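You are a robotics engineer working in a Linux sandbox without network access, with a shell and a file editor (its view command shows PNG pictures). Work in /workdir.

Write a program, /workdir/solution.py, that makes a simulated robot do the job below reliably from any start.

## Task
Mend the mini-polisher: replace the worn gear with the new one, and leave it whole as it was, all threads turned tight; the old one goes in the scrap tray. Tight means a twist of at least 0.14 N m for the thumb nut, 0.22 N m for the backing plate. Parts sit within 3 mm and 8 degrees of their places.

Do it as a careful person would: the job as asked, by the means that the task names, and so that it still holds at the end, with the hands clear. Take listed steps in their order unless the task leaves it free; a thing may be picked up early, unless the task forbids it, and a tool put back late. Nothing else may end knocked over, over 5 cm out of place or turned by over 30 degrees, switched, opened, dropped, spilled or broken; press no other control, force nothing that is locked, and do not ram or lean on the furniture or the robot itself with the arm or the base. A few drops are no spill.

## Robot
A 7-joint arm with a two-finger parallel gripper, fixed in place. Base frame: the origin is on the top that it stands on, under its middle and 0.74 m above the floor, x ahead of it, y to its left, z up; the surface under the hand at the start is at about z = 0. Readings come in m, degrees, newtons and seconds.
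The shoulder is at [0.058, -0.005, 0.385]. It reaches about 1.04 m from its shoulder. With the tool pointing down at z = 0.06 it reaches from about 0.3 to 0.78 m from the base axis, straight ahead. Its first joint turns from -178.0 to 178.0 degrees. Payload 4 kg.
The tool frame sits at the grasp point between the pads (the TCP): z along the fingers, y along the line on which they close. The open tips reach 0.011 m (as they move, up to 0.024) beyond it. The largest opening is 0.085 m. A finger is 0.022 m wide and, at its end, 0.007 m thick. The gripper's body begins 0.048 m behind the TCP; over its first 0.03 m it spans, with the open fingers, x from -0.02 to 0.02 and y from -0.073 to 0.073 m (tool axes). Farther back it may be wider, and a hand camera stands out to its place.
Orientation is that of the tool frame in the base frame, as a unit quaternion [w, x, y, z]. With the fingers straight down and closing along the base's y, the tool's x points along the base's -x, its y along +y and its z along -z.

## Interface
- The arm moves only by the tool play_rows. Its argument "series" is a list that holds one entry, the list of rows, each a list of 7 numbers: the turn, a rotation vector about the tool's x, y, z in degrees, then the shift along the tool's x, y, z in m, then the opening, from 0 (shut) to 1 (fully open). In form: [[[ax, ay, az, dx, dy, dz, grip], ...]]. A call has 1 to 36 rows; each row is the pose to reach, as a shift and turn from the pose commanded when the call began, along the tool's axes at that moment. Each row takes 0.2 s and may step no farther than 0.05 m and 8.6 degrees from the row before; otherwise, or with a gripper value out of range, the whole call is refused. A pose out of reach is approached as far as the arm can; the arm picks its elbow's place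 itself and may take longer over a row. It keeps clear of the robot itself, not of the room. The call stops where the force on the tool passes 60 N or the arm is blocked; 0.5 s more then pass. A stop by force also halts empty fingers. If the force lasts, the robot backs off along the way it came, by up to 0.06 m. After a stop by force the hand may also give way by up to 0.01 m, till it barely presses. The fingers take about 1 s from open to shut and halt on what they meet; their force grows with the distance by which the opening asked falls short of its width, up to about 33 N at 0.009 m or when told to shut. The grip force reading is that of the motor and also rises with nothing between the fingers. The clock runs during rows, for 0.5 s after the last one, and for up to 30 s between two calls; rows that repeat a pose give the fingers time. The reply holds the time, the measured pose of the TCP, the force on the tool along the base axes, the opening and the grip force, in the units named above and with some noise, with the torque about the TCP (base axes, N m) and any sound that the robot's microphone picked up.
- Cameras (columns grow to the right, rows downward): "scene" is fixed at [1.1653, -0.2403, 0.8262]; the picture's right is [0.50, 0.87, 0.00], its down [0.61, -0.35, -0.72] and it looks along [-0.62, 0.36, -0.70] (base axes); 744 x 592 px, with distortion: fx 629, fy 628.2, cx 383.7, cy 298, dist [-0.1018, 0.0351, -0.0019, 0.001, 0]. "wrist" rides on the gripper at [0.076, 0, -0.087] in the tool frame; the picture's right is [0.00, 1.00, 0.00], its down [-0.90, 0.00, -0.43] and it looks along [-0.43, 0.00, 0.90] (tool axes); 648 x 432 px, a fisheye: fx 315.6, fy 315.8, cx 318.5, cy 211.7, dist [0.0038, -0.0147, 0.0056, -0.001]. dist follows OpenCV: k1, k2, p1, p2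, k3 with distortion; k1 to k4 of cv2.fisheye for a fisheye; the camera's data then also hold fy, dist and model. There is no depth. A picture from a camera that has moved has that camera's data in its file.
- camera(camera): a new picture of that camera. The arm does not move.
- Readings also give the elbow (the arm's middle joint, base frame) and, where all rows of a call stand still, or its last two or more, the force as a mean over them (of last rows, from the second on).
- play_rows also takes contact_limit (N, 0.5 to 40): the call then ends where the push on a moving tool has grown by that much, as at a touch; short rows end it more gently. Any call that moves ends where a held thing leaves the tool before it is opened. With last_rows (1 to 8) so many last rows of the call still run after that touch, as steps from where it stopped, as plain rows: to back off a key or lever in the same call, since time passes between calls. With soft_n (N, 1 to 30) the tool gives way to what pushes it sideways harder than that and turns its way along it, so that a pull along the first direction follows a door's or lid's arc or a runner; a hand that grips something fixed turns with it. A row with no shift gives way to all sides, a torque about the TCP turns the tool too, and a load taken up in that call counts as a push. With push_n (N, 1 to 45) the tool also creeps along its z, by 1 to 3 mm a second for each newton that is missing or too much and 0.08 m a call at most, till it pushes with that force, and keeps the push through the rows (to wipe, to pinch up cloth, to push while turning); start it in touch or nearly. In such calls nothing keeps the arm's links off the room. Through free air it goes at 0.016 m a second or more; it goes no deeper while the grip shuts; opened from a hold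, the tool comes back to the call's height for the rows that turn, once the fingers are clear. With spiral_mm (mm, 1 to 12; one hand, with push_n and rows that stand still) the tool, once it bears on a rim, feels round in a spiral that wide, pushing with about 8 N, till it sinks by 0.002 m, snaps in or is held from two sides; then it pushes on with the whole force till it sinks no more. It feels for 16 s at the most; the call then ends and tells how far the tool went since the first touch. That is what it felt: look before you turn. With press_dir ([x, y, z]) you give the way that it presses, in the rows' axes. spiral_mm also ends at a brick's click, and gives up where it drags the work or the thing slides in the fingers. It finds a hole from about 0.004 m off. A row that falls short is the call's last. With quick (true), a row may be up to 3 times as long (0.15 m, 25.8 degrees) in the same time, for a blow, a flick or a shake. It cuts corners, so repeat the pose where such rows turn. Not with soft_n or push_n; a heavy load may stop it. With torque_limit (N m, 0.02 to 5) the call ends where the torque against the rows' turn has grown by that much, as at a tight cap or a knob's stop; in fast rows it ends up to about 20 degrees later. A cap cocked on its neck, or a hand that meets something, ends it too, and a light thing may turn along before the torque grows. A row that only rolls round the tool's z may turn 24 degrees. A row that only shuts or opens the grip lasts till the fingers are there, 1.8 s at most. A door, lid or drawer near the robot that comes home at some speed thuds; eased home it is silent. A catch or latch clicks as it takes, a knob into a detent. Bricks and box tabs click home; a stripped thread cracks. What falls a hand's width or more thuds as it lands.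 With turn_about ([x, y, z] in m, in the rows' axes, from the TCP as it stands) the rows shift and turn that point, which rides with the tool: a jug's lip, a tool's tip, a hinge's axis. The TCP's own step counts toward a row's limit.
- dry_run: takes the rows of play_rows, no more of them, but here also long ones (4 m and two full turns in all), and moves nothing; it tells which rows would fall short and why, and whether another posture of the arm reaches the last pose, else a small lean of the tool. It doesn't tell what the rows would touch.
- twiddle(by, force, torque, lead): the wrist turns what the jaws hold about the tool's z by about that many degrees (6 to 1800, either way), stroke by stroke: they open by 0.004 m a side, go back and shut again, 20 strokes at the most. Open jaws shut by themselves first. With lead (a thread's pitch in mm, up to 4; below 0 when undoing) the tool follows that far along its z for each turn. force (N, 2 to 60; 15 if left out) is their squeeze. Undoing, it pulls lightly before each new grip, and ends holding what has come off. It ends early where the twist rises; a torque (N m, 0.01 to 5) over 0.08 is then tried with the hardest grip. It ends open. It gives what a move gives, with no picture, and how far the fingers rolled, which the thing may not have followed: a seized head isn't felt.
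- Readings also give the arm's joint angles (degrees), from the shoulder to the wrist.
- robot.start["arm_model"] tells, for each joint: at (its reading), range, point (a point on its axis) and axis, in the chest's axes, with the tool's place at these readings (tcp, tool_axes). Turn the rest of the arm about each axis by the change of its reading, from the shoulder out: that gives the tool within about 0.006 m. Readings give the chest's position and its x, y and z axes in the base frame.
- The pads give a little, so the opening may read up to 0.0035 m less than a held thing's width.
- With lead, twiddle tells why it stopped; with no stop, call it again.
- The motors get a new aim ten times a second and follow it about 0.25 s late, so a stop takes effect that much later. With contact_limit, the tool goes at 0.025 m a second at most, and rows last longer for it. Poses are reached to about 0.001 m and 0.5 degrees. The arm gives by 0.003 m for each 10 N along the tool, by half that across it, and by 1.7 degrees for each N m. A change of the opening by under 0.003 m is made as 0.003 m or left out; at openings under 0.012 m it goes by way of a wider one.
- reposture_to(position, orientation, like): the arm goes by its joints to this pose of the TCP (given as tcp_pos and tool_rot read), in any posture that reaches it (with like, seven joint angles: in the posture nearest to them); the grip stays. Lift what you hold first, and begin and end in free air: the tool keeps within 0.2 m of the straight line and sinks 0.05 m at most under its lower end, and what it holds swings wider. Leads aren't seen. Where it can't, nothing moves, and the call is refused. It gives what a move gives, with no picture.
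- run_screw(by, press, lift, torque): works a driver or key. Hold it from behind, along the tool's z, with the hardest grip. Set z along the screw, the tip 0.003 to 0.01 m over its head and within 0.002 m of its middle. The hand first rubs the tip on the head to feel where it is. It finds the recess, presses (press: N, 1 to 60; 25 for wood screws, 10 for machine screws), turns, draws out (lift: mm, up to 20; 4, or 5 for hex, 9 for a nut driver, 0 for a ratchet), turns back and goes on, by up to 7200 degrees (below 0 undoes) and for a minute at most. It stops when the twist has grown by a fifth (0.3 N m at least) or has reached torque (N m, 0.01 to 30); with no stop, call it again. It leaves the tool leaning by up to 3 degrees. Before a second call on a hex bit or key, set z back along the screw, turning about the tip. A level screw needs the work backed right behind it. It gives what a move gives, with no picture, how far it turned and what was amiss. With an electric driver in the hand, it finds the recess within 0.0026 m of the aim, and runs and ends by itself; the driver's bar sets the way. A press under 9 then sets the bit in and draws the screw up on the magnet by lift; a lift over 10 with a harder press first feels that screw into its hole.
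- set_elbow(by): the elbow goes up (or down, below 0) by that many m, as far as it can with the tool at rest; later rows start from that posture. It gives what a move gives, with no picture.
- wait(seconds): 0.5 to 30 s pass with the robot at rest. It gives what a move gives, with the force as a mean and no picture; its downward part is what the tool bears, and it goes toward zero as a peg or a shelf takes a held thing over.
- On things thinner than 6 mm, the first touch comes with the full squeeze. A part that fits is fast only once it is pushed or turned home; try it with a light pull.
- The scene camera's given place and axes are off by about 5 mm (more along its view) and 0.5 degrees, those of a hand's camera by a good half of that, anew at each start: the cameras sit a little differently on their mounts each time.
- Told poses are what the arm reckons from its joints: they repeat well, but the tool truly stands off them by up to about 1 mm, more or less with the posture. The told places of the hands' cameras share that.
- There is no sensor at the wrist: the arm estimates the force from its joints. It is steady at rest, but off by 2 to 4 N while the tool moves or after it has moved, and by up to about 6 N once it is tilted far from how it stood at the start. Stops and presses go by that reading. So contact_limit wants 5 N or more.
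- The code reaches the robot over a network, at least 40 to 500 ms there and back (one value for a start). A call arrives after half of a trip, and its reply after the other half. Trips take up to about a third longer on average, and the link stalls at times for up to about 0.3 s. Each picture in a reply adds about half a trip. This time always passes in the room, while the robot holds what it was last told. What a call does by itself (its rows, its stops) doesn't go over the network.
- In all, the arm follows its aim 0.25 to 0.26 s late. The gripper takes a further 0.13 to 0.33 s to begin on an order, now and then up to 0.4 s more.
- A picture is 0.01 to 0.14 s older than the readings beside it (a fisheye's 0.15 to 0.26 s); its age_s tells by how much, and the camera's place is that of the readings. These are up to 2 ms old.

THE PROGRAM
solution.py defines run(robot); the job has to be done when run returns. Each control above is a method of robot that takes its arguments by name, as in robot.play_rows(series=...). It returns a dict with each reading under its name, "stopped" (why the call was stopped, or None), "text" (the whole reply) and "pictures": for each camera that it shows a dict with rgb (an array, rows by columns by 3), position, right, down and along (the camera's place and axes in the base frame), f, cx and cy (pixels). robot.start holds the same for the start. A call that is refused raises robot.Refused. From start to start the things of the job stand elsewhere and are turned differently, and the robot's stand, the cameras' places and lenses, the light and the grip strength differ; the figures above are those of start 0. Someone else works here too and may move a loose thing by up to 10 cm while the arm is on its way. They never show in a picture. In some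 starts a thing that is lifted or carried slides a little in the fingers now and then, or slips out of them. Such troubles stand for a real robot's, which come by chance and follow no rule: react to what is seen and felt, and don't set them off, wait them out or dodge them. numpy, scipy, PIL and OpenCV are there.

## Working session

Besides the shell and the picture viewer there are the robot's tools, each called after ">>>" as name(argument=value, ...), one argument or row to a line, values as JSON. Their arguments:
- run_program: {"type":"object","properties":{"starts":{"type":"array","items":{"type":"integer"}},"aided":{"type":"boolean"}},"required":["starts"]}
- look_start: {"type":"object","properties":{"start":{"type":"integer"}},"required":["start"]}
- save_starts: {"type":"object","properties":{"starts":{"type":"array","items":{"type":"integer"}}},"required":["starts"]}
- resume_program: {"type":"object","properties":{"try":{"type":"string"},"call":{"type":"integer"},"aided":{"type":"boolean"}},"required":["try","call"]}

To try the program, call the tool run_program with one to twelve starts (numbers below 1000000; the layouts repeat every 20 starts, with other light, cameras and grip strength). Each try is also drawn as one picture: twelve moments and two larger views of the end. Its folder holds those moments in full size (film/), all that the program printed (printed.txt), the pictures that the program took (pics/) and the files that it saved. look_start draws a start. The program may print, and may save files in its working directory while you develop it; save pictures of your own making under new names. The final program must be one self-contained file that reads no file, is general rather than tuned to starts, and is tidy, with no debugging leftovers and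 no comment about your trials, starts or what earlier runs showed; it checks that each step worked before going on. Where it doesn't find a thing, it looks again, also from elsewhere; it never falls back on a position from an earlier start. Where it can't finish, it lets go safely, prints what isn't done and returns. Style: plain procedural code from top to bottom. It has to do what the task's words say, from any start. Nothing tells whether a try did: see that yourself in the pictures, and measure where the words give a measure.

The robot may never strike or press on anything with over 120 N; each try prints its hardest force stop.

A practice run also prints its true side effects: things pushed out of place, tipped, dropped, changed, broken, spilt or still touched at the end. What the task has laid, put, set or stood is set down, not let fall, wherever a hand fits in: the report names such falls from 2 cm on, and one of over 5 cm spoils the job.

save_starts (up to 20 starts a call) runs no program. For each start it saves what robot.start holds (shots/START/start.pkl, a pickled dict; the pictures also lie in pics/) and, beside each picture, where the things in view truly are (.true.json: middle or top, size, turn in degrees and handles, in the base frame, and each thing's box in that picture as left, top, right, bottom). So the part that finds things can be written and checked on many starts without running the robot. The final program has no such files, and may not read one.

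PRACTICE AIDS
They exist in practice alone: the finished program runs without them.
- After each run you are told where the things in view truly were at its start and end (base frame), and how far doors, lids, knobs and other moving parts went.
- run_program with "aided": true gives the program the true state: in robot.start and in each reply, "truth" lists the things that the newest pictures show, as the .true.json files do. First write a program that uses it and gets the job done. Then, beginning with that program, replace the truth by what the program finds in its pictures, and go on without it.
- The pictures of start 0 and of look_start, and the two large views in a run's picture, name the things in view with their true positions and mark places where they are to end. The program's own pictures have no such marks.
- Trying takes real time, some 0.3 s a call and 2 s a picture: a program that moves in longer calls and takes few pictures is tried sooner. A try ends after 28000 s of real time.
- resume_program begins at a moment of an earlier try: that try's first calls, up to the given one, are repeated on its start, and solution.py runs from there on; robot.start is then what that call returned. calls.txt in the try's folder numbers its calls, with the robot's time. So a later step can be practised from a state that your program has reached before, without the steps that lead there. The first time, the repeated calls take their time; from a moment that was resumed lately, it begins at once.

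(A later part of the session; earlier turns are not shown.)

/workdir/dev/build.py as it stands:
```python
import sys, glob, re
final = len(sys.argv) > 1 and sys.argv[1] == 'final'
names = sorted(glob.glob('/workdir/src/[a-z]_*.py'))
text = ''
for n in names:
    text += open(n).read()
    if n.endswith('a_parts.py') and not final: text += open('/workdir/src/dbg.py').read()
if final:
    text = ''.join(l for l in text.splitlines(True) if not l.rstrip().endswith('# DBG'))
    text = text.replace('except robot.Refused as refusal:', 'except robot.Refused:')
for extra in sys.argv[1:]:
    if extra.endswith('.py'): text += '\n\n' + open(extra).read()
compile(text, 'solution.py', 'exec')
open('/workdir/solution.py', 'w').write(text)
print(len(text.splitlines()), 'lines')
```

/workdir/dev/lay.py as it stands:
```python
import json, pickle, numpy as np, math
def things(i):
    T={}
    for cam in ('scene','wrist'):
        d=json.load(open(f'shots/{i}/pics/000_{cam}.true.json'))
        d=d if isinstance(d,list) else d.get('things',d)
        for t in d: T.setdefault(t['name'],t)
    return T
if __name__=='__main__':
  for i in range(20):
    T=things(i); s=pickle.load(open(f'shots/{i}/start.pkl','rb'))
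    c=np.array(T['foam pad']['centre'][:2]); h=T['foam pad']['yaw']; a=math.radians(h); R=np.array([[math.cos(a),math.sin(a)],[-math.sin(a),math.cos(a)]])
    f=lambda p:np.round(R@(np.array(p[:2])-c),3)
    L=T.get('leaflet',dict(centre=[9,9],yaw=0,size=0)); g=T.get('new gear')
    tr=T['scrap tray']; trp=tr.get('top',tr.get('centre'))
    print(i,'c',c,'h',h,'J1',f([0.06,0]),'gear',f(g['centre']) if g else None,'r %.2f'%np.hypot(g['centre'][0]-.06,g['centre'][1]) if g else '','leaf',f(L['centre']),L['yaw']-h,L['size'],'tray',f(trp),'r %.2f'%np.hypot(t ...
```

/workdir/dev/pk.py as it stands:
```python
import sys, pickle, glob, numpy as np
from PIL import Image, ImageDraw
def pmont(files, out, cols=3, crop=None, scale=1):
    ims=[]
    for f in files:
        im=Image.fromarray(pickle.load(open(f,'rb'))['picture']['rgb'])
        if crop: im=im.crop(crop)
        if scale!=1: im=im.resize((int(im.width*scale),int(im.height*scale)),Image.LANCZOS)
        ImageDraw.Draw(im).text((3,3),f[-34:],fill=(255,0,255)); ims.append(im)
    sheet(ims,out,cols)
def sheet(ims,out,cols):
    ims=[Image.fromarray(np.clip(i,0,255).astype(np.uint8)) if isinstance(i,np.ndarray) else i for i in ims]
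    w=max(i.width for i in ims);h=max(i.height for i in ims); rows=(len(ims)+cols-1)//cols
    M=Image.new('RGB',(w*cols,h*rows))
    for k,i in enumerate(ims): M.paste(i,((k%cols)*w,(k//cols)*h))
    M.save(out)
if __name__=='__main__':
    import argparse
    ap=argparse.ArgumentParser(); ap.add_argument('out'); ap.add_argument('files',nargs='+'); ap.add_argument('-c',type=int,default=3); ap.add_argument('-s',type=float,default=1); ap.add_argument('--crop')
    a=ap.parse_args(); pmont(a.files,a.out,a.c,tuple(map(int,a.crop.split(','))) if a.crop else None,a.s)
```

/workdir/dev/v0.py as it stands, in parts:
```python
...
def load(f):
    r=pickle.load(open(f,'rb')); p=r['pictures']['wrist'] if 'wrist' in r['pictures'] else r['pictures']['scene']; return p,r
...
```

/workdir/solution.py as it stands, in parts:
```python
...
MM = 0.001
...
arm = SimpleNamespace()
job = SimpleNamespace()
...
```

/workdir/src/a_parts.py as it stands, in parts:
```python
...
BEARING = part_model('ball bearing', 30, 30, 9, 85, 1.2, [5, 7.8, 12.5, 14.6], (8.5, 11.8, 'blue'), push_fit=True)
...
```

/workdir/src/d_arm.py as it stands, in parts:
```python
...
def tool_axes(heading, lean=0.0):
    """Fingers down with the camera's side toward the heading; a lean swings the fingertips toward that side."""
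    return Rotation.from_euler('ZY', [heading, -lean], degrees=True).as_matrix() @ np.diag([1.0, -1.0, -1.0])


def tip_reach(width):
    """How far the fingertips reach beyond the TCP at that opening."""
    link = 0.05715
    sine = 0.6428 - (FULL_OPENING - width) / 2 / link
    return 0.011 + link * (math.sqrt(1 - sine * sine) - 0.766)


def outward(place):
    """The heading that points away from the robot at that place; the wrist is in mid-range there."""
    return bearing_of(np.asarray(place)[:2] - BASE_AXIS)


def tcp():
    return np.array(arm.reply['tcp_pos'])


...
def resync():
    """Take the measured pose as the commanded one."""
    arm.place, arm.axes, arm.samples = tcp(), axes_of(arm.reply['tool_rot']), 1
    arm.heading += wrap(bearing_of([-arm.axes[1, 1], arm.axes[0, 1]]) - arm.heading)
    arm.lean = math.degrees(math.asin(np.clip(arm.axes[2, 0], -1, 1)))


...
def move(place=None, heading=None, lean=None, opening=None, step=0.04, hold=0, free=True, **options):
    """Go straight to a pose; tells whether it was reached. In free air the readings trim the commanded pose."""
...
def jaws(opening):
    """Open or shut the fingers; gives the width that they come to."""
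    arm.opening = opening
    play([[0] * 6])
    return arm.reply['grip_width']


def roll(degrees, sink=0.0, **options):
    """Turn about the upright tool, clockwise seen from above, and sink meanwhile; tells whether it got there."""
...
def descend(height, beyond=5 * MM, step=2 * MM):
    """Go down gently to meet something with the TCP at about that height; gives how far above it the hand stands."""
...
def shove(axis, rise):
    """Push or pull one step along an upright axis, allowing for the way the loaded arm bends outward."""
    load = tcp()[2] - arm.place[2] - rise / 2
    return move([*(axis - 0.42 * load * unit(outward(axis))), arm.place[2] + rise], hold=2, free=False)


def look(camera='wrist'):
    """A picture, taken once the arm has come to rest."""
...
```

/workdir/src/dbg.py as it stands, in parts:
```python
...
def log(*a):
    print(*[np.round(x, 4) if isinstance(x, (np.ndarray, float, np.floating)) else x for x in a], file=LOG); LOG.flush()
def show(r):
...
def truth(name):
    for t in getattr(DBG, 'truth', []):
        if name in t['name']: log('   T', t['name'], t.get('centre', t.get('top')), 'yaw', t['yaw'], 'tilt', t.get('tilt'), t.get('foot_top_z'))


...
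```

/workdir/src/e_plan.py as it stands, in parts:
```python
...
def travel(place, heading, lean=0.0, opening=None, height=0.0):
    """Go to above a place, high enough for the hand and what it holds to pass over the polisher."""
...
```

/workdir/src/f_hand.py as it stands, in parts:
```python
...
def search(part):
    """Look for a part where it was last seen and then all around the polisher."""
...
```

```bash
cd /workdir; cat > dev/ev.py <<'E'
import sys,re,glob
for d in sorted(glob.glob(sys.argv[1]+'*'),key=lambda s:int(s.split('start')[1])):
    L=open(d+'/log.txt').read().split('\n'); out=[]; step=''
    for i,l in enumerate(L):
        if l.startswith('====='): step=l[6:]
        if l.startswith('SLIPPED'):
            c=next(x for x in L[i::-1] if x.startswith('#')); m=re.match(r'(#\d+) (\S+) t (\S+) p (\[.*?\])',c)
            T=next((x.strip() for x in L[i:] if x.startswith('   T')),'')
            out.append(f'  SLIP {step}: {m.groups() if m else c} {"LEFT" if "left the" in c else ""} -> {T[:75]}')
        elif l.startswith('NOT ON'): out.append('  NOTON '+step+' '+' '.join(re.sub(r'.*hold \[.*?\]','',x) for x in L[i-14:i] if x.startswith(('in hand','ears')))[:170])
        elif l.startswith('lowered') and not re.search(r' 0 \S+$',l): out.append('  '+l)
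        elif l.startswith(('RIGHT','POSE','LOST')): out.append('  '+l[:150])
    print(d); print('\n'.join(out[:int(sys.argv[2]) if len(sys.argv)>2 else 9]))
E
python3 dev/ev.py runs/022 7
```

```text
runs/022_start2

runs/022_start4
  SLIP fit the left thumb nut: ('#381', 'move<travel<bring_over', '694.5', '[0.5289, -0.165, 0.1846]') LEFT -> T thumb nut [0.435, -0.157, 0.013] yaw -159.0 tilt 0 [0.0, 0.026]
runs/022_start6
  SLIP fit the grease seal: ('#515', 'move<travel<bring_over', '987.8', '[0.0533, -0.521, 0.1701]') LEFT -> T grease seal [0.013, -0.561, 0.004] yaw -41.0 tilt 0 [0.0, 0.008]
runs/022_start7
  SLIP take off the foam pad: ('#41', 'move<take_off<remove', '54.8', '[0.3903, 0.1899, 0.1828]') LEFT -> T worn gear [0.739, 0.255, 0.015] yaw 17.0 tilt 0 [0.004, 0.026]
  lowered dust collar 1 10.9
  lowered dust collar 2 11.0
  lowered dust collar 3 0.0
  SLIP fit the foam pad: ('#657', 'move<travel<bring_over', '1162.1', '[0.4719, 0.0089, 0.1839]') LEFT -> T foam pad [0.476, 0.017, 0.011] yaw -2.0 tilt 0 [0.0, 0.022]
runs/022_start9

runs/022_start10
  SLIP take off the dust collar: ('#88', 'move<descend<set_down', '171.4', '[0.6016, 0.021, 0.0361]') LEFT -> T dust collar [0.6, 0.024, 0.006] yaw 16.0 tilt 0 [0.0, 0.012]
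runs/022_start11
  lowered gear cover 1 6.8
  lowered gear cover 2 4.4
  lowered gear cover 3 -0.5
  lowered dust collar 1 10.9
  lowered dust collar 2 10.7
  lowered dust collar 3 10.7
  lowered dust collar 4 -0.3
runs/022_start12

runs/022_start13
  SLIP take off the ball bearing: ('#236', 'move<shove<take_off', '544.1', '[0.3963, 0.2904, 0.1246]')  -> T new gear [0.271, 0.323, 0.011] yaw -87.0 tilt 0 [0.0, 0.022]
  SLIP take off the ball bearing: ('#249', 'move<shove<take_off', '567.2', '[0.3946, 0.2903, 0.1244]')  -> T new gear [0.271, 0.323, 0.011] yaw -87.0 tilt 0 [0.0, 0.022]
  SLIP take off the ball bearing: ('#265', 'move<shove<take_off', '594.7', '[0.3927, 0.2901, 0.1247]')  -> T new gear [0.271, 0.323, 0.011] yaw -87.0 tilt 0 [0.0, 0.022]
  SLIP take off the ball bearing: ('#280', 'move<shove<take_off', '620.3', '[0.3936, 0.2905, 0.1243]')  -> T new gear [0.271, 0.323, 0.011] yaw -87.0 tilt 0 [0.0, 0.022]
  SLIP take off the ball bearing: ('#295', 'move<shove<take_off', '646.5', '[0.3926, 0.2905, 0.1241]')  -> T new gear [0.271, 0.323, 0.011] yaw -87.0 tilt 0 [0.0, 0.022]
  SLIP take off the ball bearing: ('#310', 'move<shove<take_off', '672.0', '[0.3934, 0.2904, 0.1249]')  -> T new gear [0.271, 0.323, 0.011] yaw -87.0 tilt 0 [0.0, 0.022]
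  SLIP take off the ball bearing: ('#325', 'move<shove<take_off', '697.5', '[0.3933, 0.2903, 0.1259]')  -> T new gear [0.271, 0.323, 0.011] yaw -87.0 tilt 0 [0.0, 0.022]
runs/022_start15
  SLIP take off the ball bearing: ('#254', 'move<shove<take_off', '499.5', '[0.4969, 0.2901, 0.1327]')  -> T new gear [0.228, 0.338, 0.011] yaw -126.0 tilt 0 [0.0, 0.022]
  SLIP take off the ball bearing: ('#270', 'move<shove<take_off', '522.7', '[0.4963, 0.2901, 0.1314]')  -> T new gear [0.228, 0.338, 0.011] yaw -126.0 tilt 0 [0.0, 0.022]
  SLIP take off the ball bearing: ('#286', 'move<shove<take_off', '545.2', '[0.4948, 0.2902, 0.1327]')  -> T new gear [0.228, 0.338, 0.011] yaw -126.0 tilt 0 [0.0, 0.022]
  SLIP take off the ball bearing: ('#302', 'move<shove<take_off', '567.3', '[0.4954, 0.2903, 0.1406]')  -> T new gear [0.228, 0.338, 0.011] yaw -126.0 tilt 0 [0.0, 0.022]
  SLIP take off the ball bearing: ('#318', 'move<shove<take_off', '588.1', '[0.4956, 0.2902, 0.1439]')  -> T new gear [0.228, 0.338, 0.011] yaw -126.0 tilt 0 [0.0, 0.022]
  SLIP take off the ball bearing: ('#334', 'move<shove<take_off', '609.0', '[0.4957, 0.2903, 0.1471]')  -> T new gear [0.228, 0.338, 0.011] yaw -126.0 tilt 0 [0.0, 0.022]
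  SLIP take off the ball bearing: ('#351', 'move<shove<take_off', '631.0', '[0.4946, 0.2901, 0.1508]')  -> T new gear [0.228, 0.338, 0.011] yaw -126.0 tilt 0 [0.0, 0.022]
runs/022_start16

runs/022_start17
  SLIP take off the foam pad: ('#41', 'move<take_off<remove', '59.9', '[0.41, -0.2124, 0.1837]') LEFT -> T worn gear [0.705, -0.41, 0.015] yaw -33.0 tilt 0 [0.004, 0.026]
  NOTON fit the gear cover  [([-0.03, -0.02], 0.86, 0.72)] ears -134.9409 -134.9718  [([0.53, -0.22], 0.65, 0.68)] ears -140.1465 -134.9718
  NOTON fit the dust collar  [([0.16, -0.12], 0.87, 0.84)]  [([-2.72, -0.07], 0.71, 0.71)]
```

```bash
cd /workdir && sed -n '/take off the ball/,/^#250 /p' runs/022_start13/log.txt | cut -c1-170; sed -n '/take off the ball/,/^#255 /p' runs/022_start15/log.txt | cut -c1-170; sed -n '/take off the ball/,/^park/p' runs/022_start9/log.txt | cut -c1-170
```

```text
===== take off the ball bearing
#230 move<travel<take_off t 534.7 p [0.3904, 0.2895, 0.1688] a 0.0 F [-0.3, -0.3, 0.1] Tz 0.16 w 0.0404 gf 0.1 J [52, 15, -28] 
#231 move<take_off<remove t 536.0 p [0.3903, 0.2901, 0.1235] a 0.0 F [-0.4, 0.0, 0.5] Tz 0.09 w 0.04 gf 0.0 J [50, 13, -26] 
#232 move<descend<take_off t 537.8 p [0.3909, 0.2901, 0.1096] a 0.0 F [-0.8, 0.2, 1.7] Tz 0.15 w 0.04 gf 0.0 J [49, 12, -26] 
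#233 jaws<take_off<remove t 539.6 p [0.3908, 0.2904, 0.1101] a 0.1 F [-0.81, 0.47, 2.0] Tz 0.31 w 0.03 gf 37.8 J [49, 12, -26] 
#234 move<shove<take_off t 541.0 p [0.3909, 0.2904, 0.1101] a 0.0 F [-0.41, 1.29, -10.5] Tz 0.19 w 0.03 gf 37.3 J [49, 12, -26] 
#235 move<shove<take_off t 542.6 p [0.3911, 0.2904, 0.1104] a 0.0 F [-1.87, -1.83, -21.29] Tz 0.2 w 0.03 gf 37.6 J [50, 13, -26] 
#236 move<shove<take_off t 544.1 p [0.3963, 0.2904, 0.1246] a -0.1 F [-2.81, -7.14, -7.55] Tz 0.13 w 0.01 gf 37.4 J [50, 14, -27] 
SLIPPED ball bearing
#237 jaws<remove t 546.3 p [0.3965, 0.2905, 0.1248] a -0.1 F [-2.31, -1.22, -2.08] Tz 0.07 w 0.0408 gf 0.2 J [50, 14, -27] 
#238 move<travel<feel_on_post t 547.6 p [0.3945, 0.2936, 0.1696] a -0.1 F [-1.9, -1.4, -1.9] Tz -0.06 w 0.0408 gf 0.1 J [51, 14, -28] 
#239 move<travel<feel_on_post t 549.3 p [0.3888, 0.2907, 0.1691] a -0.1 F [-1.1, -1.8, -1.0] Tz 0.22 w 0.0136 gf 0.1 J [52, 15, -28] 
#240 move<feel_on_post<remove t 550.8 p [0.3896, 0.2913, 0.1698] a -0.1 F [-1.41, -2.29, -1.08] Tz 0.24 w 0.0136 gf 0.1 J [52, 15, -28] 
#241 move<descend<feel_on_post t 554.8 p [0.3898, 0.2915, 0.1198] a -0.1 F [-1.0, -0.5, 0.1] Tz 0.19 w 0.0136 gf 0.0 J [50, 12, -27] stopped in row 15: the force on the t
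feel ball bearing 1.4403
#242 move<travel<take_off t 556.1 p [0.3896, 0.2911, 0.1691] a 0.5 F [-1.1, -2.3, 0.5] Tz 0.11 w 0.0136 gf 0.1 J [51, 14, -28] 
#243 move<travel<take_off t 557.7 p [0.3897, 0.2911, 0.1691] a -0.1 F [-1.0, -2.6, -0.1] Tz 0.1 w 0.0408 gf 0.1 J [51, 15, -29] 
#244 move<take_off<remove t 559.2 p [0.3897, 0.2907, 0.1248] a -0.1 F [-1.8, 0.0, 1.0] Tz 0.08 w 0.0408 gf 0.1 J [50, 12, -27] 
#245 move<descend<take_off t 561.0 p [0.3897, 0.2913, 0.1109] a -0.1 F [-1.7, -1.1, 0.8] Tz 0.22 w 0.0404 gf 0.1 J [49, 12, -27] 
#246 jaws<take_off<remove t 562.6 p [0.3898, 0.2904, 0.1114] a -0.1 F [-1.51, -1.96, 1.13] Tz 0.23 w 0.03 gf 37.8 J [49, 12, -27] 
#247 move<shove<take_off t 564.1 p [0.3898, 0.2904, 0.1114] a -0.1 F [-0.95, -0.58, -12.12] Tz 0.22 w 0.03 gf 37.2 J [49, 12, -27] 
#248 move<shove<take_off t 565.7 p [0.3898, 0.2907, 0.1119] a -0.1 F [-2.14, -2.38, -22.67] Tz 0.24 w 0.03 gf 37.6 J [49, 12, -27] 
#249 move<shove<take_off t 567.2 p [0.3946, 0.2903, 0.1244] a -0.2 F [-2.81, -9.12, -7.3] Tz 0.17 w 0.01 gf 38.0 J [50, 13, -28] 
SLIPPED ball bearing
#250 jaws<remove t 569.8 p [0.3947, 0.2903, 0.1245] a -0.2 F [-1.8, -1.21, -1.51] Tz 0.32 w 0.0404 gf 0.0 J [50, 13, -27] 
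===== take off the ball bearing
#247 move<travel<take_off t 490.4 p [0.4907, 0.2894, 0.1693] a 0.0 F [0.7, 1.4, 0.0] Tz -0.01 w 0.0403 gf 0.1 J [40, 11, -26] 
#248 move<take_off<remove t 492.1 p [0.4898, 0.2898, 0.1237] a 0.0 F [0.8, -0.3, 1.0] Tz 0.01 w 0.0403 gf 0.1 J [40, 10, -25] 
#249 move<descend<take_off t 493.5 p [0.4902, 0.2896, 0.1094] a 0.0 F [0.9, -0.6, 3.5] Tz 0.07 w 0.0403 gf 0.1 J [39, 9, -25] 
#250 jaws<take_off<remove t 494.7 p [0.4901, 0.29, 0.1096] a -0.0 F [0.92, -0.43, 3.5] Tz -0.03 w 0.0299 gf 36.1 J [39, 9, -25] 
#251 move<shove<take_off t 495.9 p [0.4902, 0.29, 0.1096] a 0.0 F [1.53, -0.02, -8.31] Tz 0.03 w 0.0299 gf 35.7 J [39, 9, -25] 
#252 move<shove<take_off t 497.1 p [0.4905, 0.2901, 0.1102] a 0.0 F [-1.02, -1.08, -17.67] Tz 0.02 w 0.0299 gf 35.5 J [39, 9, -25] 
#253 move<shove<take_off t 498.4 p [0.4908, 0.2903, 0.1129] a 0.0 F [-3.04, -2.21, -20.76] Tz 0.09 w 0.0299 gf 35.4 J [40, 10, -25] 
#254 move<shove<take_off t 499.5 p [0.4969, 0.2901, 0.1327] a -0.2 F [-1.76, -5.08, -14.78] Tz -0.05 w 0.0101 gf 35.7 J [40, 10, -26] 
SLIPPED ball bearing
#255 jaws<remove t 501.8 p [0.497, 0.2902, 0.133] a -0.2 F [0.43, -0.63, -3.35] Tz -0.01 w 0.0407 gf 0.0 J [40, 10, -26] 
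===== take off the ball bearing
#238 move<travel<take_off t 470.0 p [0.3905, 0.1904, 0.1696] a 0.1 F [-0.5, 1.5, -2.1] Tz -0.03 w 0.04 gf 0.0 J [37, 10, -20] 
#239 move<take_off<remove t 471.1 p [0.3895, 0.1895, 0.1241] a 0.1 F [1.4, -0.6, -0.3] Tz -0.05 w 0.04 gf 0.0 J [36, 8, -18] 
#240 move<descend<take_off t 472.5 p [0.3898, 0.1903, 0.1109] a 0.1 F [0.5, -0.8, -1.3] Tz 0.08 w 0.04 gf 0.1 J [35, 7, -18] 
#241 jaws<take_off<remove t 474.7 p [0.3899, 0.1901, 0.111] a 0.1 F [0.67, -1.25, -0.42] Tz 0.12 w 0.03 gf 41.5 J [35, 8, -18] 
#242 move<shove<take_off t 475.9 p [0.3899, 0.1901, 0.111] a 0.1 F [1.75, -1.96, -11.64] Tz -0.01 w 0.03 gf 42.2 J [35, 8, -18] 
#243 move<shove<take_off t 477.0 p [0.39, 0.1904, 0.112] a 0.1 F [-0.63, -2.49, -22.58] Tz 0.1 w 0.03 gf 41.0 J [35, 8, -18] 
#244 move<shove<take_off t 478.2 p [0.3901, 0.1907, 0.1162] a 0.1 F [-1.95, -2.7, -24.46] Tz 0.0 w 0.03 gf 41.8 J [36, 8, -18] 
#245 move<shove<take_off t 479.4 p [0.3905, 0.1909, 0.1202] a 0.1 F [-2.46, -3.47, -24.91] Tz -0.06 w 0.03 gf 41.7 J [36, 8, -18] 
#246 move<shove<take_off t 480.6 p [0.3903, 0.1905, 0.1331] a 0.1 F [-2.15, -2.57, -24.21] Tz -0.07 w 0.03 gf 41.4 J [36, 9, -19] 
#247 move<shove<take_off t 481.8 p [0.3903, 0.1907, 0.1389] a 0.1 F [1.03, -1.06, -24.19] Tz -0.11 w 0.03 gf 41.6 J [36, 9, -19] 
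#248 move<shove<take_off t 483.0 p [0.3899, 0.1907, 0.144] a 0.1 F [1.86, -0.26, -24.1] Tz -0.07 w 0.03 gf 41.8 J [37, 9, -19] 
#249 move<shove<take_off t 484.2 p [0.3896, 0.1909, 0.1492] a 0.1 F [0.59, 0.89, -23.51] Tz -0.19 w 0.03 gf 42.0 J [37, 9, -19] 
#250 move<shove<take_off t 485.4 p [0.3912, 0.1918, 0.1621] a 0.1 F [0.66, -0.67, -2.41] Tz 0.08 w 0.03 gf 41.4 J [37, 10, -20] 
#251 move<take_off<remove t 486.4 p [0.3893, 0.1904, 0.1696] a 0.1 F [0.9, 0.1, -1.4] Tz -0.07 w 0.03 gf 42.1 J [37, 10, -20] 
park ball bearing [ 0.3963 -0.0752] 0.031
```

```bash
cd /workdir && cat > dev/mk.py <<'E'
"""python3 dev/mk.py RUN STATE_INDEX body.py : build a resume harness with that run's job state"""
import sys,pickle,base64,subprocess
run,idx,body=sys.argv[1:4]
blob=base64.b64encode(open(f'/workdir/runs/{run}/state{int(idx):02d}.pk','rb').read()).decode()
open('/tmp/harness.py','w').write(f'''
def restore(robot, keep_arm=False):
    import base64
    s = pickle.loads(base64.b64decode("{blob}"))
    vars(job).update(s['job']); job.hold = None
    vars(arm).update(s['arm']); arm.robot, arm.reply = robot, robot.start
    if not keep_arm:
        arm.heading = outward(tcp()) + robot.start['joint angles'][6]; resync(); arm.samples = 5
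        arm.opening = robot.start['grip_width']
'''+open(body).read())
subprocess.run(['python3','/workdir/dev/build.py','/tmp/harness.py'])
E
cat > /tmp/b.py <<'E'
def run(robot):
    restore(robot)
    post=job.spindle; arm.opening=0.04
    log('--- deep grip')
    descend(BEARING.seat-0.007+tip_reach(0.03), beyond=0, step=3*MM)
    look(); truth('bear')
    jaws(0)
    for i in range(9):
        shove(post, 2.5*MM)
        if arm.reply['grip_width']<0.025: break
    move([*post,tcp()[2]],free=False); jaws(0.04)
    look(); truth('bear')
E
python3 dev/mk.py 022_start13 8 /tmp/b.py; grep -m2 "T ball" runs/022_start13/log.txt
```

```text
1181 lines
   T ball bearing [0.39, 0.29, 0.093] yaw 15.0 tilt 6 [0.087, 0.1]
```

>>> resume_program(
  try="022_start13",
  call=232,
  aided=true,
)

```text
start 13: the program ran to its end; ended at 562 s after 17 calls; force stops 0; side effects: none; picture: runs/023_start13/film.png
truly, at the start (base frame, m): new gear middle [0.271, 0.323, 0.011], turned -87.0 degrees; gear cover middle [0.39, 0.29, 0.087], turned 0.0 degrees; grease seal middle [0.39, 0.29, 0.103], turned 0.0 degrees; dust collar middle [0.39, 0.29, 0.113], turned 0.0 degrees; foam pad middle [0.39, 0.29, 0.154], turned 0.0 degrees; thumb nut middle [0.39, 0.244, 0.096], turned 0.0 degrees; thumb nut middle [0.39, 0.336, 0.096], turned 0.0 degrees; backing plate middle [0.39, 0.29, 0.13], turned 0.0 degrees; scrap tray top [0.755, 0.36, 0.004], turned 0.0 degrees; leaflet middle [0.274, 0.548, 0.133], turned -10.0 degrees
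truly, at the end (base frame, m): new gear middle [0.271, 0.323, 0.011], turned -87.0 degrees; ball bearing middle [0.39, 0.291, 0.097], turned 0.0 degrees; gear cover middle [0.622, 0.02, 0.012], turned 0.0 degrees; grease seal middle [0.419, 0.038, 0.004], turned 0.0 degrees; dust collar middle [0.549, 0.121, 0.006], turned 0.0 degrees; foam pad middle [0.39, 0.109, 0.011], turned 0.0 degrees; thumb nut middle [0.526, 0.056, 0.013], turned -159.0 degrees; thumb nut middle [0.614, 0.123, 0.013], turned -164.0 degrees; backing plate middle [0.478, 0.11, 0.012], turned 86.0 degrees; worn gear middle [0.39, 0.29, 0.074], turned 0.0 degrees; scrap tray top [0.755, 0.36, 0.004], turned 0.0 degrees; leaflet middle [0.274, 0.548, 0.133], turned -10.0 degrees; scrap tray middle [0.755, 0.36, 0.015], turned 0.0 degrees
```

```bash
cd /workdir; cut -c1-170 runs/023_start13/log.txt; python3 dev/pk.py /tmp/a.png runs/023_start13/*.pkl $(ls runs/022_start13/*.pkl | tail -1) -c 3 --crop 200,130,440,380 -s 2.2
```

```text
--- deep grip
#1 move<descend t 539.4 p [0.3905, 0.29, 0.1022] a 0.1 F [-1.5, 1.1, 0.9] Tz 0.25 w 0.04 gf 0.0 J [49, 12, -26] 
#3 PIC 0003_run wrist
   T ball bearing [0.39, 0.29, 0.09] yaw 0.0 tilt 0 [0.085, 0.094]
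#4 jaws t 543.0 p [0.3906, 0.2902, 0.1024] a 0.1 F [-1.38, 1.26, 1.0] Tz 0.26 w 0.0296 gf 37.9 J [49, 12, -26] 
#5 move<shove t 544.5 p [0.3906, 0.2902, 0.1024] a 0.0 F [0.96, 0.11, -4.23] Tz 0.36 w 0.0296 gf 37.7 J [49, 12, -26] 
#6 move<shove t 546.1 p [0.3906, 0.2902, 0.1024] a 0.0 F [0.59, -0.74, -8.82] Tz 0.31 w 0.0296 gf 37.6 J [49, 12, -26] 
#7 move<shove t 547.6 p [0.3906, 0.2902, 0.1025] a 0.0 F [0.2, -1.04, -15.72] Tz 0.25 w 0.0296 gf 38.2 J [49, 12, -26] 
#8 move<shove t 549.1 p [0.3907, 0.2903, 0.1025] a 0.0 F [-0.48, -1.47, -20.33] Tz 0.26 w 0.0296 gf 38.0 J [49, 12, -26] 
#9 move<shove t 550.6 p [0.3906, 0.2903, 0.1044] a 0.0 F [-1.42, -2.03, -23.77] Tz 0.15 w 0.03 gf 37.9 J [49, 12, -26] 
#10 move<shove t 552.2 p [0.3906, 0.2905, 0.1064] a 0.0 F [-1.42, -1.76, -24.34] Tz 0.15 w 0.03 gf 37.8 J [50, 12, -26] 
#11 move<shove t 553.7 p [0.3906, 0.2907, 0.1086] a 0.0 F [-1.88, -2.44, -25.4] Tz 0.23 w 0.03 gf 38.1 J [50, 12, -26] 
#12 move<shove t 555.2 p [0.3906, 0.2908, 0.1108] a 0.0 F [-2.03, -2.22, -26.32] Tz 0.12 w 0.03 gf 38.2 J [50, 13, -26] 
#13 move<shove t 556.8 p [0.3906, 0.2908, 0.1127] a 0.0 F [-2.13, -2.8, -26.25] Tz 0.03 w 0.03 gf 37.6 J [50, 13, -26] 
#14 move t 557.9 p [0.3905, 0.2907, 0.1128] a 0.1 F [-2.3, -2.1, -5.4] Tz 0.06 w 0.03 gf 37.9 J [50, 12, -26] 
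#15 jaws t 559.6 p [0.3895, 0.2906, 0.1132] a 0.1 F [-1.35, 0.23, -1.65] Tz -0.01 w 0.0404 gf 0.0 J [50, 12, -26] 
#17 PIC 0017_run wrist
   T ball bearing [0.39, 0.291, 0.097] yaw 0.0 tilt 0 [0.092, 0.101]
```

View /tmp/a.png

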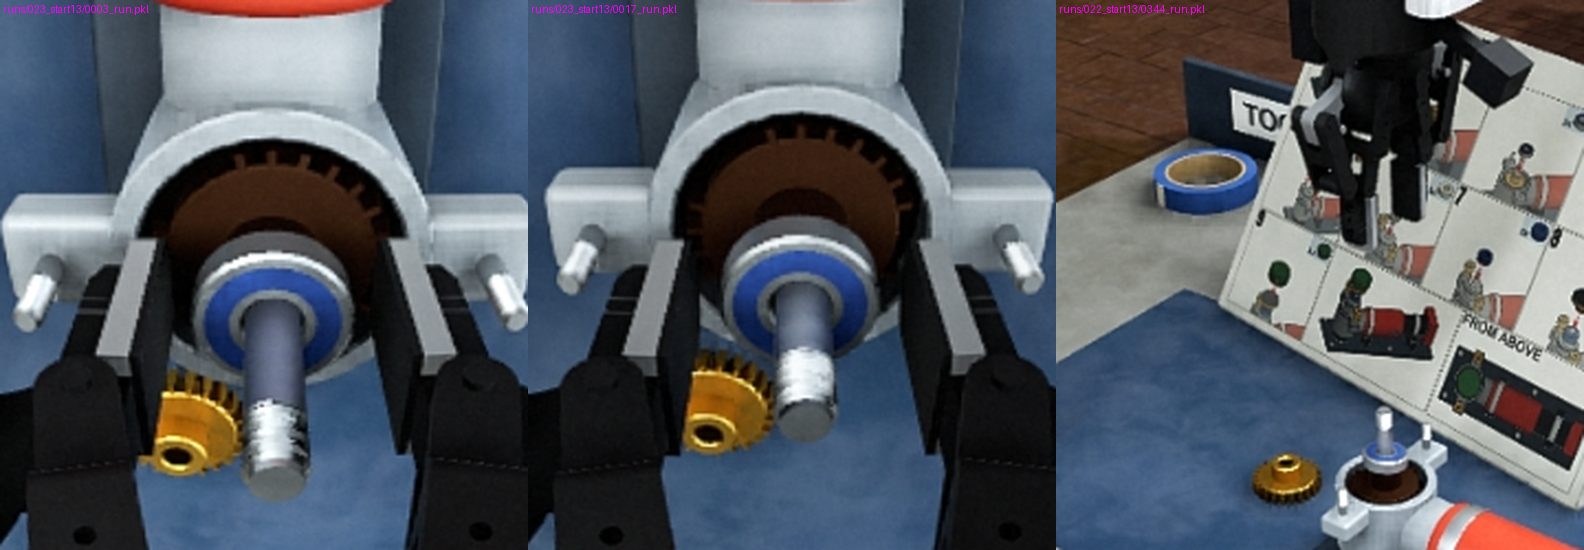

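```bash
cd /workdir && cat > /tmp/b.py <<'E'
def run(robot):
    restore(robot)
    post=job.spindle; arm.opening=0.04
    descend(BEARING.seat-0.006+tip_reach(0.03), beyond=0, step=3*MM)
    jaws(0)
    log('--- twist pull')
    shove(post, 5*MM); shove(post, 3*MM)
    for i in range(4):
        roll(40*(-1)**i, -2*MM, )
        move(arm.place, hold=2, free=False)
    move([*post,tcp()[2]],free=False); jaws(0.04)
    look(); truth('bear')
    descend(tcp()[2]-0.003, beyond=0, step=3*MM)
    log('--- twiddle')
    arm.reply=robot.twiddle(by=-200, force=60, lead=-4); show(arm.reply)
    look(); truth('bear')
E
python3 dev/mk.py 022_start13 8 /tmp/b.py
```

```text
1185 lines
```

>>> resume_program(
  try="022_start13",
  call=232,
  aided=true,
)

```text
start 13: the program ran to its end; ended at 578 s after 20 calls; force stops 0; side effects: none; picture: runs/024_start13/film.png
truly, at the start (base frame, m): new gear middle [0.271, 0.323, 0.011], turned -87.0 degrees; gear cover middle [0.39, 0.29, 0.087], turned 0.0 degrees; grease seal middle [0.39, 0.29, 0.103], turned 0.0 degrees; dust collar middle [0.39, 0.29, 0.113], turned 0.0 degrees; foam pad middle [0.39, 0.29, 0.154], turned 0.0 degrees; thumb nut middle [0.39, 0.244, 0.096], turned 0.0 degrees; thumb nut middle [0.39, 0.336, 0.096], turned 0.0 degrees; backing plate middle [0.39, 0.29, 0.13], turned 0.0 degrees; scrap tray top [0.755, 0.36, 0.004], turned 0.0 degrees; leaflet middle [0.274, 0.548, 0.133], turned -10.0 degrees
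truly, at the end (base frame, m): new gear middle [0.271, 0.323, 0.011], turned -87.0 degrees; ball bearing middle [0.39, 0.29, 0.102], turned -160.0 degrees; gear cover middle [0.622, 0.02, 0.012], turned 0.0 degrees; grease seal middle [0.419, 0.038, 0.004], turned 0.0 degrees; dust collar middle [0.549, 0.121, 0.006], turned 0.0 degrees; foam pad middle [0.39, 0.109, 0.011], turned 0.0 degrees; thumb nut middle [0.526, 0.056, 0.013], turned -159.0 degrees; thumb nut middle [0.614, 0.123, 0.013], turned -164.0 degrees; backing plate middle [0.478, 0.11, 0.012], turned 86.0 degrees; worn gear middle [0.39, 0.29, 0.074], turned 0.0 degrees; scrap tray top [0.755, 0.36, 0.004], turned 0.0 degrees; leaflet middle [0.274, 0.548, 0.133], turned -10.0 degrees; scrap tray middle [0.755, 0.36, 0.015], turned 0.0 degrees
```

```bash
cd /workdir; cut -c1-330 runs/024_start13/log.txt
```

```text
#1 move<descend t 539.4 p [0.3904, 0.2899, 0.1028] a 0.1 F [-1.0, 1.2, 1.2] Tz 0.17 w 0.04 gf 0.0 J [49, 12, -26] 
#2 jaws t 541.0 p [0.3905, 0.2902, 0.1031] a 0.1 F [-1.14, 1.08, 1.36] Tz 0.28 w 0.0296 gf 38.0 J [49, 12, -26] 
--- twist pull
#3 move<shove t 542.5 p [0.3905, 0.2902, 0.1031] a 0.0 F [2.1, 1.59, -9.65] Tz 0.18 w 0.0296 gf 37.6 J [49, 12, -26] 
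#4 move<shove t 544.1 p [0.3905, 0.2902, 0.1031] a 0.0 F [-0.03, -0.79, -18.64] Tz 0.18 w 0.0296 gf 38.1 J [49, 12, -26] 
#5 roll t 545.5 p [0.3903, 0.2903, 0.1066] a -39.9 F [-2.2, -6.1, -15.2] Tz 0.01 w 0.0296 gf 38.2 J [58, 24, -52] 
#6 move t 547.1 p [0.3903, 0.2903, 0.1066] a -39.9 F [-2.12, -5.75, -15.32] Tz -0.02 w 0.0296 gf 37.6 J [58, 24, -52] 
#7 roll t 548.5 p [0.3904, 0.2908, 0.1094] a -0.6 F [-1.2, -5.0, -16.6] Tz -0.05 w 0.0296 gf 37.9 J [51, 14, -24] 
#8 move t 550.0 p [0.3905, 0.2909, 0.1094] a -0.3 F [-1.49, -5.33, -15.76] Tz -0.04 w 0.0296 gf 37.8 J [51, 14, -24] 
#9 roll t 551.5 p [0.3904, 0.2904, 0.112] a -39.9 F [-1.0, -5.2, -13.6] Tz 0.16 w 0.0296 gf 37.9 J [61, 29, -48] 
#10 move t 552.9 p [0.3903, 0.2904, 0.112] a -40.0 F [-1.01, -4.91, -14.16] Tz 0.13 w 0.0296 gf 38.4 J [61, 29, -48] 
#11 roll t 554.4 p [0.3904, 0.2904, 0.1139] a -0.2 F [-1.1, -4.4, -16.0] Tz 0.07 w 0.0296 gf 38.0 J [50, 13, -26] 
#12 move t 556.0 p [0.3904, 0.2904, 0.1139] a -0.2 F [-1.43, -4.2, -15.61] Tz 0.09 w 0.0296 gf 38.4 J [50, 13, -26] 
#13 move t 557.1 p [0.3904, 0.2904, 0.1139] a -0.2 F [-2.0, -3.3, -6.4] Tz 0.12 w 0.0296 gf 37.7 J [50, 13, -25] 
#14 jaws t 559.0 p [0.3906, 0.2908, 0.1143] a -0.2 F [-1.61, -1.69, -3.09] Tz 0.09 w 0.0404 gf 0.0 J [50, 13, -25] 
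#16 PIC 0016_run wrist
   T ball bearing [0.39, 0.291, 0.1] yaw 0.0 tilt 0 [0.096, 0.105]
#17 move<descend t 562.3 p [0.3898, 0.2902, 0.1112] a -0.2 F [-1.7, 0.2, -0.5] Tz 0.12 w 0.0404 gf 0.1 J [50, 13, -25] 
--- twiddle
#18 <module><_run_code<_run_module_as_main t 575.1 p [0.3908, 0.2901, 0.1122] a -160.1 F [-1.35, 0.07, -0.38] Tz 0.2 w 0.0444 gf 0.0 J [16, -39, 116] 
    | fingers rolled: -200.0 / strokes: 2
#20 PIC 0020_run wrist
   T ball bearing [0.39, 0.29, 0.102] yaw -160.0 tilt 0 [0.097, 0.106]
```

```bash
cd /workdir && cat > dev/t6.py <<'E'
import glob,pickle,numpy as np,re
for d in sorted(glob.glob('runs/02[012]_start*')):
    last={}
    for f in sorted(glob.glob(d+'/*.pkl')):
        D=pickle.load(open(f,'rb'))
        for t in D['truth'] or []:
            p=np.array(t.get('centre',t.get('top'))); n=t['name']
            if n=='thumb nut': continue
            if n in last and p[2]<0.03 and last[n][0][2]<0.03 or n=='leaflet' and n in last:
                m=np.linalg.norm(p[:2]-last[n][0][:2])
                if m>0.004 and (n!=D['part'] or 'see_in' not in last[n][1]): print(d[5:],n,last[n],'->',p,f[-18:],D['part'])
            last[n]=(p,f[-20:])
E
python3 dev/t6.py | cut -c1-200 | grep -v "^020" | head -30; sed -n '/fit the dust collar/,/^foot/p' runs/022_start11/log.txt | cut -c1-150 | grep -v "^#.*travel" | head -30
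```

```text
021_start1 gear cover (array([ 0.633, -0.026,  0.012]), 'rt1/0365_look_at.pkl') -> [ 0.596 -0.091  0.012] 1/0370_pick_up.pkl gear cover
021_start14 foam pad (array([ 0.343, -0.192,  0.011]), '0477_see_in_hand.pkl') -> [ 0.341 -0.199  0.011] 4/0489_look_at.pkl right thumb nut
021_start3 new gear (array([ 0.311, -0.027,  0.011]), 'rt3/0332_pick_up.pkl') -> [ 0.498 -0.136  0.011] 3/0345_look_at.pkl new gear
021_start5 foam pad (array([ 0.009, -0.495,  0.011]), 'rt5/0164_look_at.pkl') -> [-0.05  -0.503  0.011] 5/0213_look_at.pkl left thumb nut
022_start10 dust collar (array([0.6  , 0.024, 0.006]), 't10/0101_pick_up.pkl') -> [0.601 0.02  0.006] 0/0114_look_at.pkl dust collar
022_start10 new gear (array([0.222, 0.203, 0.011]), 't10/0294_look_at.pkl') -> [0.247 0.267 0.011] 0/0299_pick_up.pkl new gear
022_start16 dust collar (array([ 0.601, -0.08 ,  0.006]), 't16/0241_look_at.pkl') -> [ 0.624 -0.027  0.006] 6/0265_look_at.pkl ball bearing
022_start2 new gear (array([0.361, 0.396, 0.011]), 'rt2/0274_look_at.pkl') -> [0.302 0.403 0.011] 2/0279_pick_up.pkl new gear
022_start6 gear cover (array([-0.158, -0.565,  0.012]), 'rt6/0342_look_at.pkl') -> [-0.194 -0.63   0.012] 6/0347_pick_up.pkl gear cover
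022_start7 foam pad (array([0.471, 0.009, 0.011]), 'rt7/0653_pick_up.pkl') -> [0.476 0.017 0.011] 7/0662_look_at.pkl foam pad
===== fit the dust collar
#603 PIC 0603_look_at wrist
   T dust collar [0.599, 0.12, 0.006] yaw 0.0 tilt 0 [0.0, 0.012]
spot dust collar [([0.6, 0.1208], 0.95, 0.76)]
rivals [1.0095]
plan dust collar 29.9401 0 0.775
#605 move<pick_up<install t 1236.1 p [0.5996, 0.1216, 0.0642] a 30.1 F [0.8, 1.6, 0.2] Tz 0.18 w 0.0461 gf 0.0 J [12, -1, 17] 
#607 PIC 0607_pick_up wrist
   T dust collar [0.599, 0.12, 0.006] yaw 0.0 tilt 0 [0.0, 0.012]
spot dust collar [([0.5998, 0.1202], 0.96, 0.96)]
rivals [0.755]
#608 move<pick_up<install t 1238.9 p [0.5988, 0.1214, 0.0411] a 30.1 F [1.4, 2.0, -1.4] Tz 0.18 w 0.0461 gf 0.0 J [12, -1, 17] 
#609 move<descend<pick_up t 1240.7 p [0.599, 0.1209, 0.0246] a 30.1 F [1.9, 2.1, -0.4] Tz 0.1 w 0.0461 gf 0.0 J [12, -1, 17] 
#610 jaws<pick_up<install t 1242.4 p [0.5995, 0.1209, 0.0254] a 30.1 F [1.78, 1.9, -0.04] Tz -0.05 w 0.0319 gf 35.7 J [12, -1, 17] 
#612 PIC 0612_see_in_hand wrist
   T dust collar [0.598, 0.121, 0.006] yaw 0.0 tilt 0 [0.0, 0.012]
in hand dust collar hold [-0.0951  0.     25.4   ] [([-0.14, -0.02], 0.88, 0.85)]
#615 move<bring_over<put_on t 1248.6 p [0.4408, 0.2906, 0.1624] a -0.3 F [1.6, 1.2, -0.6] Tz 0.29 w 0.0319 gf 35.9 J [42, 8, -30] 
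#617 PIC 0617_see_in_hand wrist
   T dust collar [0.44, 0.29, 0.144] yaw -30.0 tilt 0 [0.137, 0.15]
in hand dust collar hold [-0.0951  0.     25.4   ] [([-0.01, -0.14], 0.75, 0.82)]
#618 move<lower_onto_post<put_on t 1251.2 p [0.4408, 0.2908, 0.1595] a -0.3 F [2.0, 0.6, -0.6] Tz 0.07 w 0.0319 gf 36.1 J [42, 8, -30] 
#619 move<descend<lower_onto_post t 1253.5 p [0.4409, 0.2913, 0.1428] a -0.3 F [1.0, 1.8, -0.8] Tz 0.23 w 0.0319 gf 35.8 J [42, 8, -30] stopped in row
#620 move<descend<lower_onto_post t 1254.9 p [0.441, 0.2914, 0.1431] a -0.3 F [0.02, 1.08, 3.14] Tz 0.23 w 0.0319 gf 35.6 J [42, 8, -30] 
#621 move<descend<lower_onto_post t 1255.8 p [0.441, 0.2914, 0.1431] a -0.3 F [1.1, 1.9, -0.5] Tz 0.23 w 0.0319 gf 35.7 J [42, 8, -30] 
lowered dust collar 0 10.7
#622 move<lower_onto_post<put_on t 1256.8 p [0.441, 0.2914, 0.1466] a -0.3 F [1.5, 2.2, -2.0] Tz -0.17 w 0.0319 gf 35.9 J [42, 8, -30] 
#623 move<lower_onto_post<put_on t 1257.8 p [0.4412, 0.291, 0.1455] a -0.3 F [0.3, 2.7, -1.6] Tz -0.08 w 0.0319 gf 36.0 J [42, 8, -30] 
#624 move<descend<lower_onto_post t 1259.2 p [0.4413, 0.2911, 0.1434] a -0.3 F [0.7, 1.3, -0.2] Tz 0.04 w 0.0319 gf 36.0 J [42, 8, -30] stopped in row
#625 move<descend<lower_onto_post t 1260.6 p [0.4412, 0.2911, 0.1433] a -0.3 F [0.05, 0.73, 3.31] Tz 0.03 w 0.0319 gf 36.3 J [42, 8, -30] 
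```

```bash
cd /workdir && cat > dev/t7.py <<'E'
import glob,re,sys,numpy as np
sys.path.insert(0,'dev')
from lay import things
for d in sorted(glob.glob(sys.argv[1]+'*'),key=lambda s:int(s.split('start')[1])):
    i=int(d.split('start')[1]); c=np.array(things(i%20)['foam pad']['centre'][:2]); h=things(i%20)['foam pad']['yaw']
    L=open(d+'/log.txt').read().split('\n')
    cal=[l for l in L if l.startswith('calib')][-1]; v=np.array(re.search(r'\[(.*?)\]',cal).group(1).split(),float)
    e=[]
    for k,l in enumerate(L):
        if l.startswith('lowered') and ' 0 ' in l and 'nut' not in l:
            p=np.array(eval(re.search(r'p (\[.*?\])',L[k-1] if L[k-1].startswith('#') else L[k-2]).group(1)))
            e.append((p[:2]-v[:2])*1000)
    tw=[ (re.search(r'Tz (\S+)',L[k-1]).group(1) if 0 else l.split()[1][:4]) for k,l in enumerate(L) if l.startswith('turned') and 'twisted' in ''.join(L[k+1:k+3])]
    print(i,'cal err',np.round((v[:2]-c)*1000,1),round(v[2]-h,2),cal.split()[1],cal.split()[-1],'tcp-cal',np.round(np.mean(e,0),1) if e else '',np.round(np.std(e,0),1) if e else '',tw)
E
python3 dev/t7.py runs/022; grep -h -A1 "twisted_tight" runs/022_start2/log.txt | cut -c1-260 | head -12
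```

```text
2 cal err [0.2 0. ] 0.12 8 0.2028 tcp-cal [-0.   0.3] [0.2 0.3] []
4 cal err [ 0.2 -0.1] 0.01 8 0.2137 tcp-cal [-0.1  0.3] [0.2 0.3] []
6 cal err [0.1 0.1] -0.09 8 0.1565 tcp-cal [-0.3 -0.3] [0.3 0.2] []
7 cal err [ 0.6 -0.1] 0.06 8 0.2323 tcp-cal [0.1 0.1] [0.5 0.3] []
9 cal err [-0.2  0.3] 0.12 8 0.2168 tcp-cal [ 0.5 -0.1] [0.4 0.3] []
10 cal err [ 0.4 -0.2] 0.05 8 0.2638 tcp-cal [0.4 0.2] [0.5 0.4] []
11 cal err [0.8 0.7] -0.06 8 0.5183 tcp-cal [0.2 0.2] [0.5 0.5] []
12 cal err [0.6 0.4] -0.01 8 0.1951 tcp-cal [ 0.7 -0.1] [1.4 0.2] []
13 cal err [0.2 0.1] 0.02 8 0.1705 tcp-cal   []
15 cal err [ 0.1 -0.1] -0.02 7 0.145 tcp-cal   []
16 cal err [0.5 0.2] 0.09 8 0.2969 tcp-cal [-0.1  0.1] [1.4 0.2] []
17 cal err [ 0.  -0.5] -0.02 7 0.0923 tcp-cal [0.4 0. ] [0.5 0.5] []
```

```bash
cd /workdir && python3 - <<'E'
import pickle
s=pickle.load(open('runs/022_start9/state10.pk','rb')); print(s['n'], s['job']['places'], s['job']['spindle'])
E
cat > /tmp/b.py <<'E'
def run(robot):
    restore(robot)
    jaws(0.085)
    for name in ('backing plate','right thumb nut','gear cover','foam pad','grease seal','ball bearing'):
        p=job.places[name]
        for H,lean in ((90,62),):
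            ax=tool_axes(H,lean)
            place=np.array([*p,0.012])-0.085*ax[:,2]
            travel(place,H,lean,height=0.2)
            ok=move(place); log(name,ok,arm.reply['joint angles'],arm.reply['elbow'])
            look()
    look('scene')
    move(arm.place+[0,0,0.1])
    p=job.places['new gear']; H=outward(p)+70; ax=tool_axes(H,50); place=np.array([*p,0.012])-0.085*ax[:,2]
    travel(place,H,50,height=0.25); move(place); look(); look('scene')
E
python3 dev/mk.py 022_start9 10 /tmp/b.py
```

```text
278 {'new gear': array([0.17604372, 0.25348957]), 'foam pad': array([0.40031821, 0.00879387]), 'backing plate': array([0.48631821, 0.01079387]), 'dust collar': array([0.56031821, 0.02079387]), 'grease seal': array([ 0.47631821, -0.07120613]), 'right thumb nut': array([ 0.54031821, -0.04520613]), 'left thumb nut': array([0.62231821, 0.02479387]), 'gear cover': array([ 0.63631821, -0.07920613]), 'ball bearing': array([ 0.39631821, -0.07520613]), 'worn gear': array([0.74084817, 0.25799038])} [0.38982917 0.19032509]
1184 lines
```

>>> resume_program(
  try="022_start9",
  call=278,
  aided=true,
)

```text
start 9: the program ran to its end; ended at 580 s after 41 calls; force stops 0; side effects: none; picture: runs/025_start9/film.png
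truly, at the start (base frame, m): new gear middle [0.176, 0.254, 0.011], turned 81.0 degrees; gear cover middle [0.39, 0.19, 0.087], turned 0.0 degrees; grease seal middle [0.39, 0.19, 0.103], turned 0.0 degrees; dust collar middle [0.39, 0.19, 0.113], turned 0.0 degrees; foam pad middle [0.39, 0.19, 0.154], turned 0.0 degrees; thumb nut middle [0.39, 0.144, 0.096], turned 0.0 degrees; thumb nut middle [0.39, 0.236, 0.096], turned 0.0 degrees; backing plate middle [0.39, 0.19, 0.13], turned 0.0 degrees; scrap tray top [0.755, 0.26, 0.004], turned 0.0 degrees; leaflet middle [0.496, 0.522, 0.133], turned -7.0 degrees
truly, at the end (base frame, m): new gear middle [0.176, 0.254, 0.011], turned 81.0 degrees; ball bearing middle [0.396, -0.075, 0.005], turned 0.0 degrees; gear cover middle [0.636, -0.079, 0.012], turned 0.0 degrees; grease seal middle [0.476, -0.071, 0.004], turned 0.0 degrees; dust collar middle [0.56, 0.021, 0.006], turned 0.0 degrees; foam pad middle [0.4, 0.009, 0.011], turned 0.0 degrees; thumb nut middle [0.542, -0.046, 0.013], turned -143.0 degrees; thumb nut middle [0.623, 0.025, 0.013], turned -174.0 degrees; backing plate middle [0.487, 0.01, 0.012], turned 91.0 degrees; worn gear middle [0.739, 0.257, 0.015], turned 21.0 degrees; scrap tray top [0.755, 0.26, 0.004], turned 0.0 degrees; leaflet middle [0.496, 0.522, 0.133], turned -7.0 degrees
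```

```bash
cd /workdir; grep -v "^#.*\(travel\|PIC\)" runs/025_start9/log.txt | cut -c1-200; python3 dev/pk.py /tmp/a.png runs/025_start9/*.pkl -c 3 -s 1
```

```text
#1 jaws t 527.4 p [0.7384, 0.2566, 0.1322] a 20.9 F [-0.02, 1.32, -1.45] Tz -0.15 w 0.0853 gf 0.1 J [21, 2, 1] 
#4 move t 534.1 p [0.4858, -0.0639, 0.0521] a 89.9 F [2.6, 0.5, -3.8] Tz 0.31 w 0.0853 gf 0.2 J [-65, -55, 118] 
backing plate True [-65.3, 92.7, -54.9, 76.8, 12.6, 66.6, 118.2] [0.2278, -0.3861, 0.3698]
#9 move t 539.3 p [0.5396, -0.1193, 0.0521] a 90.1 F [1.7, 0.4, -0.7] Tz 0.29 w 0.0853 gf 0.1 J [-59, -55, 120] 
right thumb nut True [-59.1, 95.0, -55.4, 55.7, 10.5, 81.1, 120.5] [0.2689, -0.3639, 0.3531]
#14 move t 545.6 p [0.634, -0.154, 0.0666] a 89.9 F [2.0, 2.0, -1.4] Tz 0.2 w 0.0853 gf 0.1 J [-37, -56, 122] 
    | out of reach, approached as far as the arm can: row 4 (row 4: joint 4 at its end (1 is at the shoulder); short by 0.014 m and 0.0 degrees)
gear cover False [-36.8, 104.1, -56.4, 1.2, 5.9, 112.0, 122.0] [0.383, -0.2521, 0.287]
#19 move t 553.5 p [0.401, -0.0671, 0.0528] a 89.7 F [1.9, -0.2, -2.5] Tz 0.28 w 0.0853 gf 0.0 J [-76, -54, 118] 
foam pad True [-76.4, 91.8, -54.3, 90.9, 18.7, 61.7, 117.6] [0.151, -0.411, 0.3771]
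#24 move t 560.3 p [0.4767, -0.1455, 0.0521] a 90.0 F [1.0, 2.4, -4.6] Tz 0.19 w 0.0853 gf 0.1 J [-68, -56, 121] 
grease seal True [-68.3, 94.2, -56.3, 64.6, 15.2, 79.9, 121.2] [0.208, -0.393, 0.359]
#29 move t 567.1 p [0.3967, -0.1504, 0.0526] a 89.9 F [2.3, 0.0, -1.2] Tz 0.26 w 0.0853 gf 0.0 J [-79, -55, 122] 
ball bearing True [-78.7, 92.5, -54.9, 77.5, 18.9, 76.1, 122.2] [0.1341, -0.4141, 0.3719]
#34 move t 571.5 p [0.3963, -0.1502, 0.1517] a 89.9 F [3.0, -0.7, -2.7] Tz 0.3 w 0.0853 gf 0.1 J [-81, -59, 117] 
#37 move t 577.0 p [0.2215, 0.2081, 0.0664] a 135.7 F [1.3, 1.8, -1.8] Tz 0.4 w 0.0853 gf 0.1 J [-28, -48, 102] 
```

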